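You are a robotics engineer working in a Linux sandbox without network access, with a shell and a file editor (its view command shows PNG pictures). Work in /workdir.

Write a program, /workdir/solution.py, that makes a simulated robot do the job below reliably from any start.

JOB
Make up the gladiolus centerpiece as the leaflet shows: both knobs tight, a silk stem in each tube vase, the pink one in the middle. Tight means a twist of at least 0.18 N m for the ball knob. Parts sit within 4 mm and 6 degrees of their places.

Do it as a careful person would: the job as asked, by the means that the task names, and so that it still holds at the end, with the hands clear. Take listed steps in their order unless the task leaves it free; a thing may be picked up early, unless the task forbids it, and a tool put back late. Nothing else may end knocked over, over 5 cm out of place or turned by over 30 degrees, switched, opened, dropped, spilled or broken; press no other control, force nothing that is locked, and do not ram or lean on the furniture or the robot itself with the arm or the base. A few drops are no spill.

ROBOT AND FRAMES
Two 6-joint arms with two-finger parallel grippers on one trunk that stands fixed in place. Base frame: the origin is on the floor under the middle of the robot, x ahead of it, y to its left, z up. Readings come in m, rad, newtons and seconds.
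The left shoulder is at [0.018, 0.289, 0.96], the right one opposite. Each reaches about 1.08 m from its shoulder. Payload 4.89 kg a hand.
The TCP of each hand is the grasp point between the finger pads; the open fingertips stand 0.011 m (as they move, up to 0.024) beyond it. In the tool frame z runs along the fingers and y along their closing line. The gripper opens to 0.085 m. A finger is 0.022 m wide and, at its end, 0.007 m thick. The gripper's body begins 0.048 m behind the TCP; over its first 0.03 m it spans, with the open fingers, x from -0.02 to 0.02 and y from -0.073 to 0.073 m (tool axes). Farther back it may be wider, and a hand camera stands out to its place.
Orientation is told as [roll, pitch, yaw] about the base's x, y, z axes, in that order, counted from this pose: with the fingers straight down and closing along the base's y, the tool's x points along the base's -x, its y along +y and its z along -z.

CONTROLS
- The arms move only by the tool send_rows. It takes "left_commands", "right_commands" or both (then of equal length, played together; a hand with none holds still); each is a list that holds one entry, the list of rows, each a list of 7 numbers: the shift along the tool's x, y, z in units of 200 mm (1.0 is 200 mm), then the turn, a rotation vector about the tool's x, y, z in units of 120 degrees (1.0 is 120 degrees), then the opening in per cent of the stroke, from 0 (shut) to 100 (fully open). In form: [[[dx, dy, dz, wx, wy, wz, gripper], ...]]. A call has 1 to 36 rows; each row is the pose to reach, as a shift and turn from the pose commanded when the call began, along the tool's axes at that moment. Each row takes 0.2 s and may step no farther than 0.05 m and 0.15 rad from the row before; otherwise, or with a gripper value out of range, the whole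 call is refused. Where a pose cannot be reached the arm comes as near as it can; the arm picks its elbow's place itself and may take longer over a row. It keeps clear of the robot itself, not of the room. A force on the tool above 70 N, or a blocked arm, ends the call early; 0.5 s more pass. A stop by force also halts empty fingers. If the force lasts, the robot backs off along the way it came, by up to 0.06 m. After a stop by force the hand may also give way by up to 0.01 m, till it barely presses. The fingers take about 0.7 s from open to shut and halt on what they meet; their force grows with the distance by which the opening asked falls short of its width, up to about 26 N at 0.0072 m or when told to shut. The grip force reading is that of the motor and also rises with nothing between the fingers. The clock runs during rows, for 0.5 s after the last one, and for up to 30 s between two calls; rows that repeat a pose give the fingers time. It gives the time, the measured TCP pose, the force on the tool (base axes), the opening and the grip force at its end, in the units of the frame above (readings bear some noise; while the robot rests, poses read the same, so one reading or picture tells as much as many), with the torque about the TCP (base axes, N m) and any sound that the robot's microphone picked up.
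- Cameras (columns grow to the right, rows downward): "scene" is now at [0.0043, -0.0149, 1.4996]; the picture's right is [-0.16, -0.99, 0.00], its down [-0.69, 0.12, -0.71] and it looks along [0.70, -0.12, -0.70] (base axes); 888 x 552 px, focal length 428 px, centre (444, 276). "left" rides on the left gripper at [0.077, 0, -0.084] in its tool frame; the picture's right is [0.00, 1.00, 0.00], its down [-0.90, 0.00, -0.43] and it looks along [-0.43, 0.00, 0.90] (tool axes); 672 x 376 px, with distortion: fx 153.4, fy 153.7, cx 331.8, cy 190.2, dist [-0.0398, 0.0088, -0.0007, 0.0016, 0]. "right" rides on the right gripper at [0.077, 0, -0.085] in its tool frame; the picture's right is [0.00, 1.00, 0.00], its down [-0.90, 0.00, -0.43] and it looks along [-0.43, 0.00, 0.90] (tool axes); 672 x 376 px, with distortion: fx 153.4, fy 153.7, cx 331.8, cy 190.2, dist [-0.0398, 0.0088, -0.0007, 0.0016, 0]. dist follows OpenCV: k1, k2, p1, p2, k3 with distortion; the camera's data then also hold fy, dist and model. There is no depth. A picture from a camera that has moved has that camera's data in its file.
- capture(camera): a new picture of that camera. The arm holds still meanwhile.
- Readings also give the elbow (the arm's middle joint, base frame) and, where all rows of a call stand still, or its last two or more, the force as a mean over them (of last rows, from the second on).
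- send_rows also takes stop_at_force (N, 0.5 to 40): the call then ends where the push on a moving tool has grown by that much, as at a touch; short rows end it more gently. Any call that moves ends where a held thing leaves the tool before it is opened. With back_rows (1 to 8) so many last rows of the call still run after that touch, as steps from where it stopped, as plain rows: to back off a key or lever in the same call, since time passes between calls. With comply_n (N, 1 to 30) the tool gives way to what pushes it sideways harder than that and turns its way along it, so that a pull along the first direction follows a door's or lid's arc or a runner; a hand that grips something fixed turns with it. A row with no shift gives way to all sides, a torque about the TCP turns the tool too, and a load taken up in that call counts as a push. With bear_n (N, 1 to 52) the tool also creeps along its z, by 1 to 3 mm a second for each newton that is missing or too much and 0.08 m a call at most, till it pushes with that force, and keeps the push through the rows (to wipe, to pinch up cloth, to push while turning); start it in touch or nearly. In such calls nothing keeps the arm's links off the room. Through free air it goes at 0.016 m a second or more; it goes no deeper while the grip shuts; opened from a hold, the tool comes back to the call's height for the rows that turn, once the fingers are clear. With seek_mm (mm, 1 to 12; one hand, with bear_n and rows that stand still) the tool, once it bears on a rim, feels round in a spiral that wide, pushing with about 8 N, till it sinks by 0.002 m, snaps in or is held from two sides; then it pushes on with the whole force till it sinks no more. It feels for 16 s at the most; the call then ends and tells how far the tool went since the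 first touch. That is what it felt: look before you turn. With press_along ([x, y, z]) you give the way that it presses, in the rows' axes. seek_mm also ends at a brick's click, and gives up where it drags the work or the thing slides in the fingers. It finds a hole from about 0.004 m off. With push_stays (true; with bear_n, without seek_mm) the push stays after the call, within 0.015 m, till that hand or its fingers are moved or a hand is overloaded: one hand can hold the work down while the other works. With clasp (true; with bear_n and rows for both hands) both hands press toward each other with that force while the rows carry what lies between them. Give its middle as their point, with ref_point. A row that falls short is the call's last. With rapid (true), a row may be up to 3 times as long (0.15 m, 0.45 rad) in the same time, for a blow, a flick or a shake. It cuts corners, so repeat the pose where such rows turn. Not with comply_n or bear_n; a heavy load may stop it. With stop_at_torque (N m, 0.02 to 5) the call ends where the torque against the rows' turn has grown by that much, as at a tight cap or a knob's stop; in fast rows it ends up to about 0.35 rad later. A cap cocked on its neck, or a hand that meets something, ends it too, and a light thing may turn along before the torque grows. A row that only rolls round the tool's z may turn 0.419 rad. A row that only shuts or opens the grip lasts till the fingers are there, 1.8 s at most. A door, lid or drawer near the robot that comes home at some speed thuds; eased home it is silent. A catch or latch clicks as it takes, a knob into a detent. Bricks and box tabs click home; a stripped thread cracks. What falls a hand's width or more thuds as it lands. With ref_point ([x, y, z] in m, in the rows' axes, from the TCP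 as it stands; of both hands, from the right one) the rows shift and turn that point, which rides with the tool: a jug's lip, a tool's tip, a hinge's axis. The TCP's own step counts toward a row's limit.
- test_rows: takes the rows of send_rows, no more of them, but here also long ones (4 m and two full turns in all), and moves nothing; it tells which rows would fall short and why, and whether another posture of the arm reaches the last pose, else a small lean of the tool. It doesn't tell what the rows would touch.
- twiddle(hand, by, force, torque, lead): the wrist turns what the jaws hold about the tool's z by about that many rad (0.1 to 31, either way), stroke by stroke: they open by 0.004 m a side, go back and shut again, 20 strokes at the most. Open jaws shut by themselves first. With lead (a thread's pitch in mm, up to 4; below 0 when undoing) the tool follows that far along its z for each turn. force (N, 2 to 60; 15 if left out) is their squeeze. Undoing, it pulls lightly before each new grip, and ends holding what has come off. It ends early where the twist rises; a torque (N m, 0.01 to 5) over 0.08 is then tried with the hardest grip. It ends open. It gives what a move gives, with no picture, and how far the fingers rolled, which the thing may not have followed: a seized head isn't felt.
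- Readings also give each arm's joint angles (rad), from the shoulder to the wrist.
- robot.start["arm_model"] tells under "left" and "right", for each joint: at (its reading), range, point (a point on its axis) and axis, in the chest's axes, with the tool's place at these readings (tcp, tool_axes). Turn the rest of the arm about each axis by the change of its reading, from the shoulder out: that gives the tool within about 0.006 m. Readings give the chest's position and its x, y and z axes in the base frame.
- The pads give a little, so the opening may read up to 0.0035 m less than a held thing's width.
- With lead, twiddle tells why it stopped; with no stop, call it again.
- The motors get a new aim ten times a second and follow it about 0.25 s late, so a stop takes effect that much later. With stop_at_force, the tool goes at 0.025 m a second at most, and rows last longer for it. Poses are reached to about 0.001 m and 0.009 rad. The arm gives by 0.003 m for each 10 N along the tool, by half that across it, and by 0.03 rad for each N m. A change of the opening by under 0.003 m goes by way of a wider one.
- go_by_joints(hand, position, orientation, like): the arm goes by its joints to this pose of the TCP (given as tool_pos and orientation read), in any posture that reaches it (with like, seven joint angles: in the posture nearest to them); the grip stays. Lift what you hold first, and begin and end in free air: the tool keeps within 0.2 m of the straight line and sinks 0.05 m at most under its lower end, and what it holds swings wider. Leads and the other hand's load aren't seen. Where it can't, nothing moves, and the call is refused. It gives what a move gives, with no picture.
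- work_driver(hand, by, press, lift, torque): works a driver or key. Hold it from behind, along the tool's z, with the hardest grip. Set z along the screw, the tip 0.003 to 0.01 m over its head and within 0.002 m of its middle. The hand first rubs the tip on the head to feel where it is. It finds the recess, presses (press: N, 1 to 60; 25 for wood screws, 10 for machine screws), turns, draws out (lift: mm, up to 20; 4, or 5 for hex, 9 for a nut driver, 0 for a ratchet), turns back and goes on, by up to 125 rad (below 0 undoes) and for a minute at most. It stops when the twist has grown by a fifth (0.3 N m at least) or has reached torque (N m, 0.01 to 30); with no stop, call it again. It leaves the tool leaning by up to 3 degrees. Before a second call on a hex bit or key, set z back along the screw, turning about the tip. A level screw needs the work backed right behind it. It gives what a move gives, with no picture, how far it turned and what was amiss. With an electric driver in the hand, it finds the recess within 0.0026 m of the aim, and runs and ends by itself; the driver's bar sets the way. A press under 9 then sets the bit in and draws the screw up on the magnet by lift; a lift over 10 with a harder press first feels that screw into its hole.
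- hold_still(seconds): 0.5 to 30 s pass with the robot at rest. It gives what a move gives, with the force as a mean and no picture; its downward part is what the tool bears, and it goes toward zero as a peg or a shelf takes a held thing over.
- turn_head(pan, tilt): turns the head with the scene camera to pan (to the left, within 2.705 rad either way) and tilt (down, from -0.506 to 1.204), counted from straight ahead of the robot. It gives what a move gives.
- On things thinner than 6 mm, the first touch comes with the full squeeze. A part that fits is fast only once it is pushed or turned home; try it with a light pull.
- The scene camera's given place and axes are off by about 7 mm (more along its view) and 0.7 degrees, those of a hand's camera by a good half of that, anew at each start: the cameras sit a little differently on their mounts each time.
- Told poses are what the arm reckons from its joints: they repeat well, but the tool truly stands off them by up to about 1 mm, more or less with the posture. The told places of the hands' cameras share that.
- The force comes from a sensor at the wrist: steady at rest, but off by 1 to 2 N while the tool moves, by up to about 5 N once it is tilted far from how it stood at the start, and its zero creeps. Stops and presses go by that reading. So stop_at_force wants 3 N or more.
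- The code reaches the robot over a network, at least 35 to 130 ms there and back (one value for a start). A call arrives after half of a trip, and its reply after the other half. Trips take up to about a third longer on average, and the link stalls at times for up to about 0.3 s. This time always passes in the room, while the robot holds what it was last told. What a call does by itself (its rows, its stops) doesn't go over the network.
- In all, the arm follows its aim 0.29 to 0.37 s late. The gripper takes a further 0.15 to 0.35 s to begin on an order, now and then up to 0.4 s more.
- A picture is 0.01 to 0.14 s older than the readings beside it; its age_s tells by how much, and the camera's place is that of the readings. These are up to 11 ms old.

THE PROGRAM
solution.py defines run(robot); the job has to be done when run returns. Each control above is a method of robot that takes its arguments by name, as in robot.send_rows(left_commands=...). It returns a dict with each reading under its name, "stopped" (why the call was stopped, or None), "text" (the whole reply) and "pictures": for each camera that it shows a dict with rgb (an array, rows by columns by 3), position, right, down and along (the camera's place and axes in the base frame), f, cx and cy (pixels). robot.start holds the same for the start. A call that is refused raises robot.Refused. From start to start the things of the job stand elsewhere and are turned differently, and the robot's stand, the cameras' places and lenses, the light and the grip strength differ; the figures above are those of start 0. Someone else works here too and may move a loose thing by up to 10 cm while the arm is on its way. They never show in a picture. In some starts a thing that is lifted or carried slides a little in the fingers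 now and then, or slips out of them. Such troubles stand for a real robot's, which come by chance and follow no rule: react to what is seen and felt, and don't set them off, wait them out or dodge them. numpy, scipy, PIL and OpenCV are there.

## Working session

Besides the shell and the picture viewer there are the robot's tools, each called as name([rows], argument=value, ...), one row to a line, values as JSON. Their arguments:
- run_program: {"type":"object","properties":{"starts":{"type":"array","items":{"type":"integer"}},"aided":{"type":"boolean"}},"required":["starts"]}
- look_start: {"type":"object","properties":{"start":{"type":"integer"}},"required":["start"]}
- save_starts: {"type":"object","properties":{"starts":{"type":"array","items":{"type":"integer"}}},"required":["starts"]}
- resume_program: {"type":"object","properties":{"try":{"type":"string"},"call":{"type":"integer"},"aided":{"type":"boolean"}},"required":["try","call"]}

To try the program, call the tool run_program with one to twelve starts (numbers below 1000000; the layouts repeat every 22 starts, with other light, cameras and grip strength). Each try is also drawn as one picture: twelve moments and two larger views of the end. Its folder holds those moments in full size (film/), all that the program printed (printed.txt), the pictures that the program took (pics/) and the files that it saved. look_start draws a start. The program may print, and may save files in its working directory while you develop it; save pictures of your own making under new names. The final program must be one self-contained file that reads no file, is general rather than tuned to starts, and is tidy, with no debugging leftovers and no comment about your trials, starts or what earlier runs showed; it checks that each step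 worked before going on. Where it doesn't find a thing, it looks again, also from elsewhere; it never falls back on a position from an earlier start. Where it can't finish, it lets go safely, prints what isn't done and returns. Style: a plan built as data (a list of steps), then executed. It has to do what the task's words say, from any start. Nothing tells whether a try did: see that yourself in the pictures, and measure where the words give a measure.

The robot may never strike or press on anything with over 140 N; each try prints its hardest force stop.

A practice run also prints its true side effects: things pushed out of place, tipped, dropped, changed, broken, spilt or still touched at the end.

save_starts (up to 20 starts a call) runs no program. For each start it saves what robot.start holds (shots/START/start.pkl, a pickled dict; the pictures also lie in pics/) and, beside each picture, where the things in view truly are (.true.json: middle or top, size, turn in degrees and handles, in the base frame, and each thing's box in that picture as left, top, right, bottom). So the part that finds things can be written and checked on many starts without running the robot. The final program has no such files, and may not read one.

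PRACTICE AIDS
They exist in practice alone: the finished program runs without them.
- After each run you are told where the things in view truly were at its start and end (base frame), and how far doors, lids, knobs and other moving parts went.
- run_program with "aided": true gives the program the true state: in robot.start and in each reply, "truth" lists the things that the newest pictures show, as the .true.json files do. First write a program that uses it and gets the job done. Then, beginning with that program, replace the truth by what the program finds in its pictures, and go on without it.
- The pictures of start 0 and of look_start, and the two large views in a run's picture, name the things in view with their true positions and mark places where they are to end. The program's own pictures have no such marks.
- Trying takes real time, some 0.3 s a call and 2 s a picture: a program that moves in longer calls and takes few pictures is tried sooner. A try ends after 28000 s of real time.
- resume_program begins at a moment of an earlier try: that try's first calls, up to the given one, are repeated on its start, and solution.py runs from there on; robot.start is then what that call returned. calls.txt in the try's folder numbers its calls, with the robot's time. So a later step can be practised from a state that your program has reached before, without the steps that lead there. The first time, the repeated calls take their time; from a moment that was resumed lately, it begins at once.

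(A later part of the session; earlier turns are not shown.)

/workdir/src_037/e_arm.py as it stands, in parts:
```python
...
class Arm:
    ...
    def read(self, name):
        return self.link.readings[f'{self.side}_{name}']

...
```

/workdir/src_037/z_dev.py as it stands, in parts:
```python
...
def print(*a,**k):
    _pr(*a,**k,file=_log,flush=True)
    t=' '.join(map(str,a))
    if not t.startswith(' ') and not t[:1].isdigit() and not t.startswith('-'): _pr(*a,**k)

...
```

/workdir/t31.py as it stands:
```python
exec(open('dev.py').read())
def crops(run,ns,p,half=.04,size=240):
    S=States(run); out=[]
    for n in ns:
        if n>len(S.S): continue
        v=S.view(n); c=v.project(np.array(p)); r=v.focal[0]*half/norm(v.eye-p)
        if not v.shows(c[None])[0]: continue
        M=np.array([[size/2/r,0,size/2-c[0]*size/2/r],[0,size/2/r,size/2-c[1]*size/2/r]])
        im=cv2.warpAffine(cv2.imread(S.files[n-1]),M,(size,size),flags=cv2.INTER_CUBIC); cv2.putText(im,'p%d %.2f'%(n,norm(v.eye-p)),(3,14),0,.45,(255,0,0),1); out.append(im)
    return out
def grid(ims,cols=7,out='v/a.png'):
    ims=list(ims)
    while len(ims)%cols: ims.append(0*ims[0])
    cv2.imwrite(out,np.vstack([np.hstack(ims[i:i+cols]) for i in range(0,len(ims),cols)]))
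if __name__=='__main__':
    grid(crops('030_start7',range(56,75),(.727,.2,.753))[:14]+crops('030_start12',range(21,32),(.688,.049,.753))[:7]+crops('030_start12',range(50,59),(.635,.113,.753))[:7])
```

```bash
cd /workdir && python3 - <<'E'
import re,glob
n=0
for f in sorted(glob.glob('runs/0[23][0-9]_start*/log.txt')):
    L=open(f).read().split('\n'); tg=0; last=0; looks=0
    for i,l in enumerate(L):
        m=re.match(r'\s*(\d+\.\d) ',l)
        if m: last=float(m.group(1))
        if 'gripped' in l: tg=last; looks=0; gl=l
        if 'in hand' in l: looks+=1
        if 'has slipped' in l and not any('FORCED' in x for x in L[i-3:i]):
            c=[x for x in L[i-2:i+2] if 'left the tool' in x]
            t=float(c[0].split()[0]) if c else last
            side=l.split()[-2]; pos=re.findall(r'\[[^\]]*\]',c[0])[-2+(side=='right')] if c else ''
            kind=l.split(': the ')[1].split(' has')[0]
            b=[x.strip()[:70] for x in L[i:i+16] if 'best '+kind in x and 'None' not in x]
            print(f[5:17],kind,'dt %.0f looks %d'%(t-tg,looks),gl.split()[3],pos,[re.sub(r"best [a-z ]+|[\('\)]",'',x) for x in b if not x.endswith(', 0)') or kind=='rail'])
E
sed -n 190,204p runs/037_start112/log.txt | cut -c1-150
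```

```text
030_start12/ knob dt 6 looks 1 37.8 [0.6685, 0.0333, 0.9635] ['0.49 0.7274 0.0684 0.7400 y0.0', '0.20 0.6885 0.0493 0.7400 y0.0']
030_start12/ knob dt 5 looks 0 37.9 [0.6442, -0.0034, 0.8235] ['0.26 0.6887 0.0477 0.7400 y0.0']
030_start7/l knob dt 5 looks 1 44.1 [0.6618, 0.1111, 0.9611] ['0.51 0.7464 0.1077 0.7400 y0.0', '0.24 0.7336 0.2032 0.7400 y0.0']
   best tube vase 0.70 ('(0.7779 -0.0159 0.7400 y0.0)', 0) 
   best tube vase 0.00 None 
   best tube vase 0.00 None 
   best stem 0.74 ('(0.6985 -0.3767 0.7770 b-7 t0.00)', 0) 
   best stem 0.73 ('(0.6899 -0.4518 0.7770 b-6 t0.00)', 0) PINK
   best stem 0.69 ('(0.7049 -0.3015 0.7772 b-8 t0.00)', 0) 
1236.0  take tube vase right c1.3 p0.00 x0.000 r0.00 (0.7779 -0.0159 0.7400 y0.0) -> (0.8429 -0.1928 0.7518 y159.8) cpu 101
1260.9   confirm p108 tube vase True a0.71 n100 d0.7 (0.7773 -0.0156 0.7400 y0.0)
1269.6   confirm p109 tube vase True a0.79 n117 d0.8 (0.7781 -0.0158 0.7400 y0.0)
1274.7   gripped w0.0243 42.6 [-0.3  0.   1. ] call 377
1278.0   in hand p110 a0.90 n67 [ 1.4  0.3 -0.3] [  1. -12.  -0.] 
1281.5   in hand p111 a0.76 n66 [ 1.7  0.2 -1.5] [  1. -11.  -0.] 
1281.5   confirm p111 stand True a0.63 n183 d0.3 (0.7770 -0.1686 0.7399 y159.9)
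1285.8   in hand p112 a0.89 n68 [-11.1   0.2   2.3] [ 1. 77. -0.] 
1285.8   confirm p112 stand True a0.77 n145 d0.1 (0.7770 -0.1685 0.7399 y159.8)Traceback (most recent call last):
  File "<stdin>", line 14, in <module>
IndexError: list index out of range
```

```bash
cd /workdir && python3 - <<'E'
exec(open('t31.py').read().split("if __name__")[0])
a=crops('037_start113',[54,56,57,58,63,64,65,66,76,77,87,88,98,99,119,121],(.911,-.227,.755),.05,220)
b=crops('037_start112',[108,109,110,111,112,113],(.845,-.191,.92),.1,220)
grid(a[:14]+b[:7],cols=7)
E
```

```text
(no output)
```

View /workdir/v/a.png

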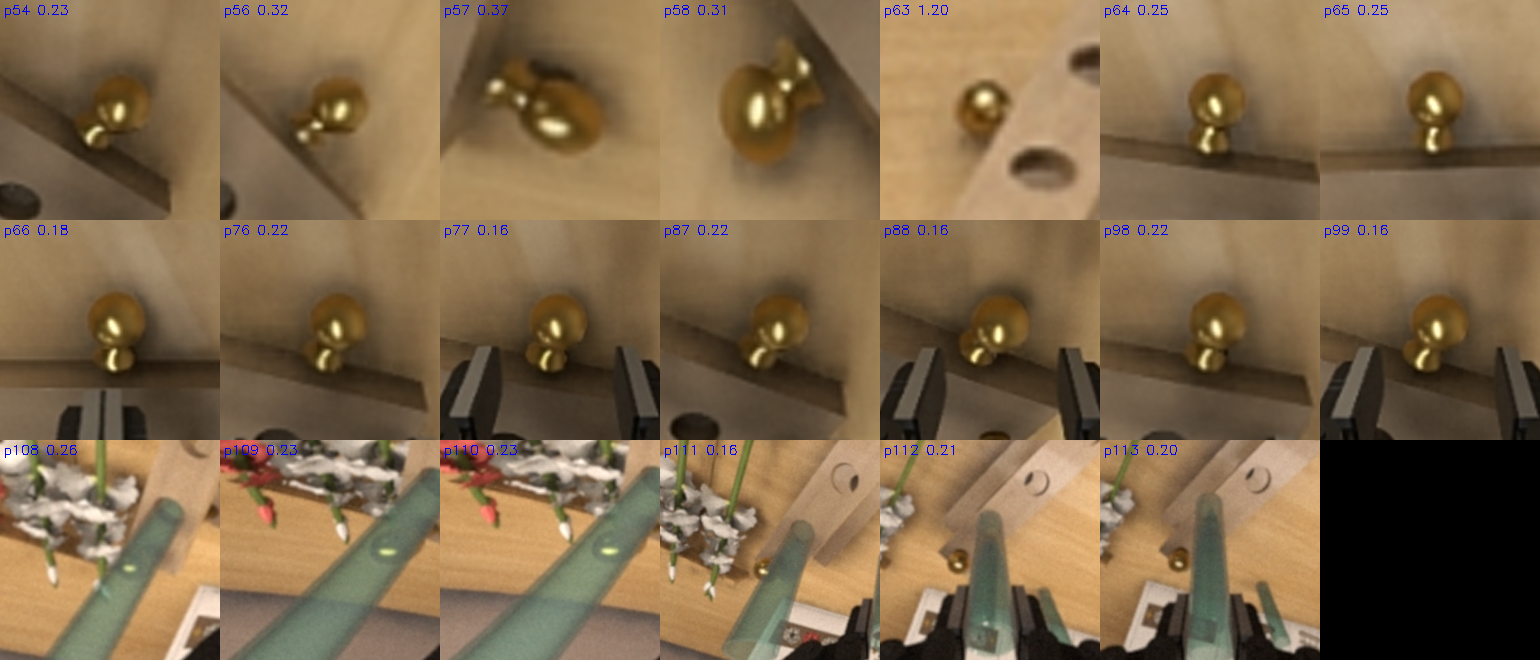

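```bash
cd /workdir && wc -l src/*.py && cat mk.sh
```

```text
   119 src/a_head.py
    52 src/b_view.py
   227 src/c_fit.py
    33 src/d_hand.py
   167 src/e_arm.py
   215 src/f_kinds.py
    67 src/g_find.py
   246 src/h_bench.py
   359 src/i_plan.py
   570 src/j_job.py
    89 src/z_dev.py
  2144 total
#!/bin/bash
# ./mk.sh -> dev build with hooks; ./mk.sh final -> clean build
cd /workdir
if [ "$1" = final ]; then cat src/[a-y]_*.py > solution.py; else cat src/[a-y]_*.py src/z_dev.py $1 > solution.py; fi
python3 -m py_compile solution.py && wc -l solution.py
```

```bash
cd /workdir && cat src/a_head.py src/b_view.py src/c_fit.py
```

```text
"""Assembles the gladiolus centerpiece: rail, two knobs, three tube vases, three stems."""
import itertools
from dataclasses import dataclass, field, replace
from functools import cached_property

import cv2
import numpy as np
from scipy import ndimage
from scipy.spatial.transform import Rotation

# The bench and the parts, in metres.
TABLE, BENCH_FRONT = 0.74, 0.6
BOARD_LENGTH = 0.27
BASE_WIDTH, BASE_TOP, SOCKET_DEPTH = 0.085, 0.026, 0.014
RAIL_WIDTH, RAIL_THICKNESS = 0.046, 0.012
HOLDER_LENGTH, HOLDER_WIDTH, HOLDER_TOP, HOLDER_FLOOR = 0.19, 0.06, 0.026, 0.006
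HOLES, HOLDER_HOLES, HOLE_RADIUS = (-0.07, 0.0, 0.07), (-0.065, 0.0, 0.065), 0.013
POSTS, POST_RADIUS, COLLAR_RADIUS, STUD_RADIUS = (-0.118, 0.118), 0.005, 0.008, 0.003
COLLAR_TOP, STUD_TOP = 0.108, 0.128
RAIL_MIDDLE, RAIL_TOP = COLLAR_TOP + RAIL_THICKNESS / 2, COLLAR_TOP + RAIL_THICKNESS
KNOB_RADIUS, KNOB_CENTRE, KNOB_FOOT = 0.013, 0.020, 0.009
TUBE_RADIUS, TUBE_BORE, TUBE_LENGTH, TUBE_SEAT = 0.0125, 0.011, 0.145, BASE_TOP - SOCKET_DEPTH
STEM_RADIUS, STEM_LENGTH, STALK_LENGTH, BLOOM_RADIUS, STEM_REST = 0.0039, 0.358, 0.158, 0.034, 0.037
SHEET_WIDTH, SHEET_LEAN, SHEET_TOP = 0.42, 0.134, 0.265

X, Y, Z = np.eye(3)
TOOL_DOWN = np.diag([-1.0, 1.0, -1.0])


class Failed(Exception):
    """A step did not work out."""


# ---------------------------------------------------------------- poses (4 x 4 matrices)

def pose(position=(0, 0, 0), axes=np.eye(3)):
    matrix = np.eye(4)
    matrix[:3, :3], matrix[:3, 3] = axes, position
    return matrix


def turn(vector):
    return Rotation.from_rotvec(np.asarray(vector, float)).as_matrix()


def turn_vector(axes):
    return Rotation.from_matrix(axes[:3, :3]).as_rotvec()


def flat(x, y, yaw=0.0, z=TABLE):
    return pose((x, y, z), turn(Z * yaw))


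def nudge(six):
    """The pose for a shift and a rotation vector."""
    return pose(six[:3], turn(six[3:]))


def shifted(frame, shift):
    return pose(frame[:3, 3] + shift, frame[:3, :3])


def inverse(frame):
    return pose(-frame[:3, :3].T @ frame[:3, 3], frame[:3, :3].T)


def tidy(frame):
    """The pose freed of rounding errors."""
    return pose(frame[:3, 3], Rotation.from_matrix(frame[:3, :3]).as_matrix())


def apply(frame, points):
    return np.asarray(points, float) @ frame[:3, :3].T + frame[:3, 3]


def carried(frames, points):
    """The points as they lie in each of many poses."""
    return points @ np.swapaxes(frames[..., :3, :3], -1, -2) + frames[..., None, :3, 3]


def spun(angle):
    return pose(axes=turn(Z * angle))


def displacement(first, second):
    """How far two poses are apart, a turn counting as at a lever of 0.13 m."""
    return norm((first - second)[:3, 3]) + 0.13 * norm(turn_vector(inverse(first) @ second))


def yaw_of(frame):
    return bearing(frame[:3, 0])


def heading(angle):
    return np.stack([np.cos(angle), np.sin(angle), np.zeros_like(angle)], -1)


def bearing(vector):
    return np.arctan2(vector[..., 1], vector[..., 0])


def wrap(angle):
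    return (angle + np.pi) % (2 * np.pi) - np.pi


def norm(vectors):
    return np.linalg.norm(vectors, axis=-1)


def unit(vectors):
    return vectors / np.maximum(norm(vectors), 1e-12)[..., None]


def along(origin, axis):
    """A pose at origin whose z is the given axis, turned as little as can be."""
    side = np.cross(Z, axis)
    return pose(origin, turn(unit(side) * np.arctan2(norm(side), axis[2])))


# ---------------------------------------------------------------- pictures

class View:
    """A picture with its camera. All views of one camera share `mount`, the error of its told place."""

    def __init__(self, picture, mount):
        self.rgb = cv2.GaussianBlur(picture['rgb'].astype(np.float32), (0, 0), 0.6)
        axes = np.array([picture['right'], picture['down'], picture['along']], float).T
        self.told = pose(picture['position'], Rotation.from_matrix(axes).as_matrix())
        self.focal = np.array([picture['f'], picture.get('fy', picture['f'])])
        self.centre = np.array([picture['cx'], picture['cy']])
        self.lens = np.array(picture.get('dist', np.zeros(5)), float)
        self.mount = mount
        self.free = np.ones(self.rgb.shape[:2], np.float32)
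        self.tool = None

    @property
    def frame(self):
        return self.told @ nudge(self.mount)

    @property
    def eye(self):
        return self.frame[:3, 3]

    def project(self, points):
        local = apply(inverse(self.frame), points)
        x, y = np.moveaxis(local[..., :2] / np.maximum(local[..., 2:], 1e-3), -1, 0)
        k1, k2, p1, p2, k3 = self.lens
        r = x * x + y * y
        gain = 1 + r * (k1 + r * (k2 + r * k3))
        bent = np.stack([x * gain + 2 * p1 * x * y + p2 * (r + 2 * x * x),
                         y * gain + 2 * p2 * x * y + p1 * (r + 2 * y * y)], -1)
        return np.clip(bent * self.focal + self.centre, -3000, 3000)

    def sample(self, pixels, image=None):
        """The image's values at an array of pixels of any shape."""
        image = self.rgb if image is None else image
        spots = np.asarray(pixels, np.float32).reshape(-1, 2)
        padded = np.pad(spots, ((0, 1024 - len(spots) % 1024), (0, 0))).reshape(-1, 1024, 2)
        values = cv2.remap(image, padded, None, cv2.INTER_LINEAR).reshape((-1,) + image.shape[2:])
        return values[:len(spots)].reshape(np.shape(pixels)[:-1] + image.shape[2:])

    def shows(self, pixels):
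        return self.sample(pixels, self.free) > 0.99

    def hide(self, points, margin=2):
        """Marks the hull of these points as hidden."""
        hull = cv2.convexHull(np.round(self.project(points)).astype(np.int32))
        cv2.fillConvexPoly(self.free, hull, 0)
        cv2.polylines(self.free, [hull], True, 0, 2 * margin + 1)


# ---------------------------------------------------------------- outlines of the parts
# An outline lists edge points in the part's frame: point (3), tangent (3), outward direction (3), sort of edge.

RIM, WOOD, BRASS, GOLD, GLASS, CLOSE_GLASS, LEAF = range(7)


def edges(points, tangent, outward, sort):
    return np.column_stack(np.broadcast_arrays(points, tangent, outward) + (np.full(len(points), sort),))


def ring(x, z, radius, count, sort=RIM):
    spokes = heading(np.arange(count) * 2 * np.pi / count)
    return edges((x, 0, z) + radius * spokes, np.cross(Z, spokes), spokes, sort)


def board(length, width, top, holes):
    lengthwise = np.linspace(-0.48, 0.48, 40)[:, None] * length * X
    crosswise = np.linspace(-0.42, 0.42, 10)[:, None] * width * Y
    return np.vstack([edges(lengthwise + (0, s * width / 2, top), X, s * Y, WOOD) for s in (-1, 1)]
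                     + [edges(crosswise + (s * length / 2, 0, top), Y, s * X, WOOD) for s in (-1, 1)]
                     + [ring(x, top, HOLE_RADIUS, 28) for x in holes])


def cylinder(eye, x, low, high, radius, count, sort):
    """The two sides of a cylinder along z as they show from eye."""
    toward = (eye - (x, 0, 0)) * (1, 1, 0)
    if norm(toward) < 1.3 * radius:
        return np.zeros((0, 10))
    axis = (x, 0, 0) + np.linspace(low, high, count)[:, None] * Z
    spokes = heading(bearing(toward) + np.arccos(radius / norm(toward)) * np.array([-1, 1]))
    return np.vstack([edges(axis + radius * spoke, Z, spoke, sort) for spoke in spokes])


def base_outline(eye):
    posts = [cylinder(eye, x, BASE_TOP + 0.012, COLLAR_TOP - 0.014, POST_RADIUS, 12, BRASS) for x in POSTS]
    return np.vstack([board(BOARD_LENGTH, BASE_WIDTH, BASE_TOP, HOLES)] + posts)


def rail_outline(eye):
    face = RAIL_THICKNESS * (eye[2] > 0)
    return np.vstack([board(BOARD_LENGTH, RAIL_WIDTH, face, HOLES)] + [ring(x, face, 0.0034, 12) for x in POSTS])


def stand_outline(eye):
    top = board(BOARD_LENGTH, RAIL_WIDTH, RAIL_TOP, HOLES)
    return np.vstack([top, base_outline(eye)[::2]])


def holder_outline(eye):
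    return board(HOLDER_LENGTH, HOLDER_WIDTH, HOLDER_TOP, HOLDER_HOLES)


def knob_outline(eye):
    centre = KNOB_CENTRE * Z
    share = KNOB_RADIUS / norm(eye - centre)
    circle = ring(0, KNOB_RADIUS * share, KNOB_RADIUS * np.sqrt(1 - share ** 2), 36)
    points, tangent, outward = (circle[:, k:k + 3] @ along(centre, unit(eye - centre))[:3, :3].T for k in (0, 3, 6))
    ball = edges(centre + points, tangent, outward, GOLD)
    rim = ring(0, 0, KNOB_FOOT, 28, GOLD)
    rim = rim[(((eye - rim[:, :3]) * (rim[:, 6:9] + 0.3 * Z)).sum(1) > 0) != (eye[2] < 0)]
    foot = np.vstack([rim, cylinder(eye, 0, 0.002, 0.004, KNOB_FOOT - 0.001, 2, GOLD)])

    def passes(model, point):
        return norm(np.cross(point - eye, unit(model[:, :3] - eye)))

    return np.vstack([ball[passes(ball, 0.004 * Z) > KNOB_FOOT], foot[passes(foot, centre) > KNOB_RADIUS + 0.001]])


def tube_outline(eye):
    """The sides, the outer arcs of both ends, and the arc of the mouth where two layers of glass give way to one."""
    def arc(z, radius, outward, is_outer):
        distance = norm(eye - z * Z)
        rim = ring(0, z, radius, int(np.clip(8 / distance, 32, 90)))
        sight = eye - rim[:, :3]
        rim = rim[((sight * rim[:, 6:9]).sum(1) > 0) ^ (sight @ outward > 0) == is_outer]
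        sort = CLOSE_GLASS if z > 0 and distance < 0.135 else GLASS
        return edges(rim[:, :3], rim[:, 3:6], rim[:, 6:9] * (1 if is_outer else -1) + outward, sort)

    sides = cylinder(eye, 0, 0.004, TUBE_LENGTH - 0.004, TUBE_RADIUS, 24, GLASS)
    mouth = arc(TUBE_LENGTH, TUBE_RADIUS, Z, True), arc(TUBE_LENGTH, TUBE_BORE, Z, False)
    return np.vstack([sides, arc(0, TUBE_RADIUS, -Z, True), *mouth])


def stem_outline(eye):
    across = heading(bearing(eye) + np.pi / 2)
    foot = edges(STEM_RADIUS * np.linspace(-0.3, 0.3, 8)[:, None] * across, across, -Z, LEAF)
    return np.vstack([cylinder(eye, 0, 0.008, STALK_LENGTH - 0.01, STEM_RADIUS, 30, LEAF), foot])


def sheet_points(across, up):
    """Points on a leaflet's leaning sheet, given in shares of its width and height."""
    across, up = np.broadcast_arrays(across, up)
    return np.column_stack([SHEET_LEAN * up.ravel(), SHEET_WIDTH * across.ravel(), SHEET_TOP * up.ravel()])


def leaflet_outline(eye):
    sides = [edges(sheet_points(s / 2, np.linspace(0.05, 0.9, 20)), (SHEET_LEAN, 0, SHEET_TOP), s * Y, WOOD) for s in (-1, 1)]
    return np.vstack(sides + [edges(sheet_points(np.linspace(-0.48, 0.48, 40), 0), Y, -X, WOOD)])


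# ---------------------------------------------------------------- fitting outlines to pictures

def edge_strength(colours, sorts):
    """How much each step of the inside-to-outside colour profiles looks like its sort of edge."""
    red, green, blue = np.moveaxis(colours + 4, -1, 0)
    light = (red + green + blue) / 3
    level = light.max(axis=1, keepdims=True)
    brighter = np.gradient(light, axis=1) / level
    yellower = np.gradient((red - blue) / (red + blue), axis=1)
    redder, bluer = (np.gradient(channel, axis=1) / channel.max(axis=1, keepdims=True) for channel in (red, blue))
    less_green = np.maximum(np.gradient(red - green, axis=1), 0) / level
    tint_ends = np.clip(100 * ndimage.gaussian_filter1d(np.log(red / green), 2, axis=1, order=1, mode='nearest'), 0, 1)
    change = np.sqrt((np.gradient(colours, axis=1) ** 2).mean(-1)) / level
    strengths = [brighter, np.hypot(change, 1.5 * yellower), np.hypot(change, yellower), bluer, redder,
                 redder * tint_ends, np.sqrt(2 * less_green * change)]
    return np.choose(sorts[:, None].astype(int), strengths)


class Match:
    """The edges of one picture that lie within `reach` pixels of a part's outline."""

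    def __init__(self, view, frame, kind, others, reach):
        eye = apply(inverse(frame), view.eye)
        model = kind.outline(eye)
        points = model[:, :3]
        pixels, ahead, out = view.project(apply(frame, [points, points + 1e-4 * model[:, 3:6], points + 1e-4 * model[:, 6:9]]))
        normals = unit((ahead - pixels)[:, ::-1] * (1, -1))
        normals *= np.sign(((out - pixels) * normals).sum(1))[:, None]
        steps = np.arange(-reach - 1, reach + 1.01, 0.5)
        lines = pixels[:, None] + steps[:, None] * normals[:, None]
        hidden = kind.body.hides(eye, points, own=True) | others.hides(view.eye, apply(frame, points))
        shown = view.shows(lines).all(1) & ~hidden
        self.view, self.looked_for = view, int(shown.sum())
        strength = edge_strength(view.sample(lines), model[:, 9])
        inner = strength[:, 1:-1]
        peaks = (inner > strength[:, :-2]) & (inner >= strength[:, 2:])
        liking = np.sqrt(np.maximum(inner, 0)) * np.exp(-0.5 * (steps[1:-1] / reach) ** 2)
        best = np.argmax(liking * peaks, 1)
        rows = np.arange(len(best))
        before, peak, after = (strength[rows, best + k] for k in range(3))
        offsets = steps[best + 1] + 0.25 * (before - after) / np.minimum(before - 2 * peak + after, -1e-9)
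        found = shown & peaks[rows, best] & (peak > 0.012)
        self.points, self.normals = points[found], normals[found]
        self.pixels = pixels[found] + offsets[found, None] * self.normals
        self.weights = np.minimum(peak[found] / 0.04, 1.0)

    def misses(self, frame):
        return ((self.view.project(apply(frame, self.points)) - self.pixels) * self.normals).sum(1)


@dataclass(eq=False)
class Fit:
    """A part's pose as fitted to some pictures.

    `freedom` maps the coordinates of the part's frame, or of the `pivot` pose, to how far they may be off.
    """
    kind: 'Kind'
    frame: np.ndarray
    views: list
    freedom: dict
    others: 'Solids'
    pivot: np.ndarray = None
    matches: list = field(default_factory=list)

    def misses(self):
        return np.concatenate([match.misses(self.frame) for match in self.matches])

    @property
    def looked_for(self):
        return sum(match.looked_for for match in self.matches)

    @property
    def agreement(self):
        """The share of the outline in sight that lies on a clear edge."""
        trust = np.concatenate([match.weights for match in self.matches])
        return np.sqrt(trust[abs(self.misses()) < 0.8]).sum() / (self.looked_for + 4)


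def adjust(fits, reaches=(5, 4, 3, 2, 1.5), mounts=()):
    """Moves the fits' poses, and the given (mount, spread) pairs, till the outlines lie on the edges."""
    spreads = np.array([s for f in fits for s in f.freedom.values()] + [s for _, six in mounts for s in six])
    pivots = [f.frame if f.pivot is None else f.pivot for f in fits]
    starts = [inverse(pivot) @ f.frame for f, pivot in zip(fits, pivots)]
    values = np.concatenate([np.zeros(len(spreads) - 6 * len(mounts))] + [mount for mount, _ in mounts])

    def place(vector):
        rest = iter(vector)
        for fit, pivot, start in zip(fits, pivots, starts):
            six = np.zeros(6)
            six[list(fit.freedom)] = [next(rest) for _ in fit.freedom]
            fit.frame = pivot @ nudge(six) @ start
        for mount, _ in mounts:
            mount[:] = [next(rest) for _ in mount]

    def misses(vector):
        place(vector)
        return np.concatenate([f.misses() for f in fits])

    for reach in reaches:
        for fit in fits:
            fit.matches = [Match(view, fit.frame, fit.kind, fit.others, reach) for view in fit.views]
        trust = np.concatenate([m.weights for f in fits for m in f.matches])
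        here = misses(values)
        slopes = np.column_stack([(misses(values + 1e-5 * step) - here) / 1e-5 for step in np.eye(len(values))])
        change = np.zeros(len(values))
        for scale in np.geomspace(reach, max(0.35, 0.15 * reach), 6):
            weighted = slopes.T * trust / (1 + ((here + slopes @ change) / scale) ** 2) ** 2
            change = -np.linalg.solve(weighted @ slopes + np.diag(spreads ** -2.0), weighted @ here + values / spreads ** 2)
        values = values + change
        place(values)
    return fits[0]


def clearest(fits):
    return max(fits, key=lambda fit: fit.agreement)


def refit(fit, reach=7):
    """The fit adjusted to the nearest edges, unless some within `reach` pixels suit it clearly better."""
    near, far = (adjust([replace(fit)], (*first, 3, 2, 1.5)) for first in ((3,), (reach, 0.7 * reach, 4)))
    return far if far.agreement > near.agreement + 0.12 else near


HAND_MOUNT = 0.004, 0.004, 0.008, 0.007, 0.007, 0.007
HEAD_MOUNT = 0.007, 0.007, 0.014, 0.012, 0.012, 0.012
```

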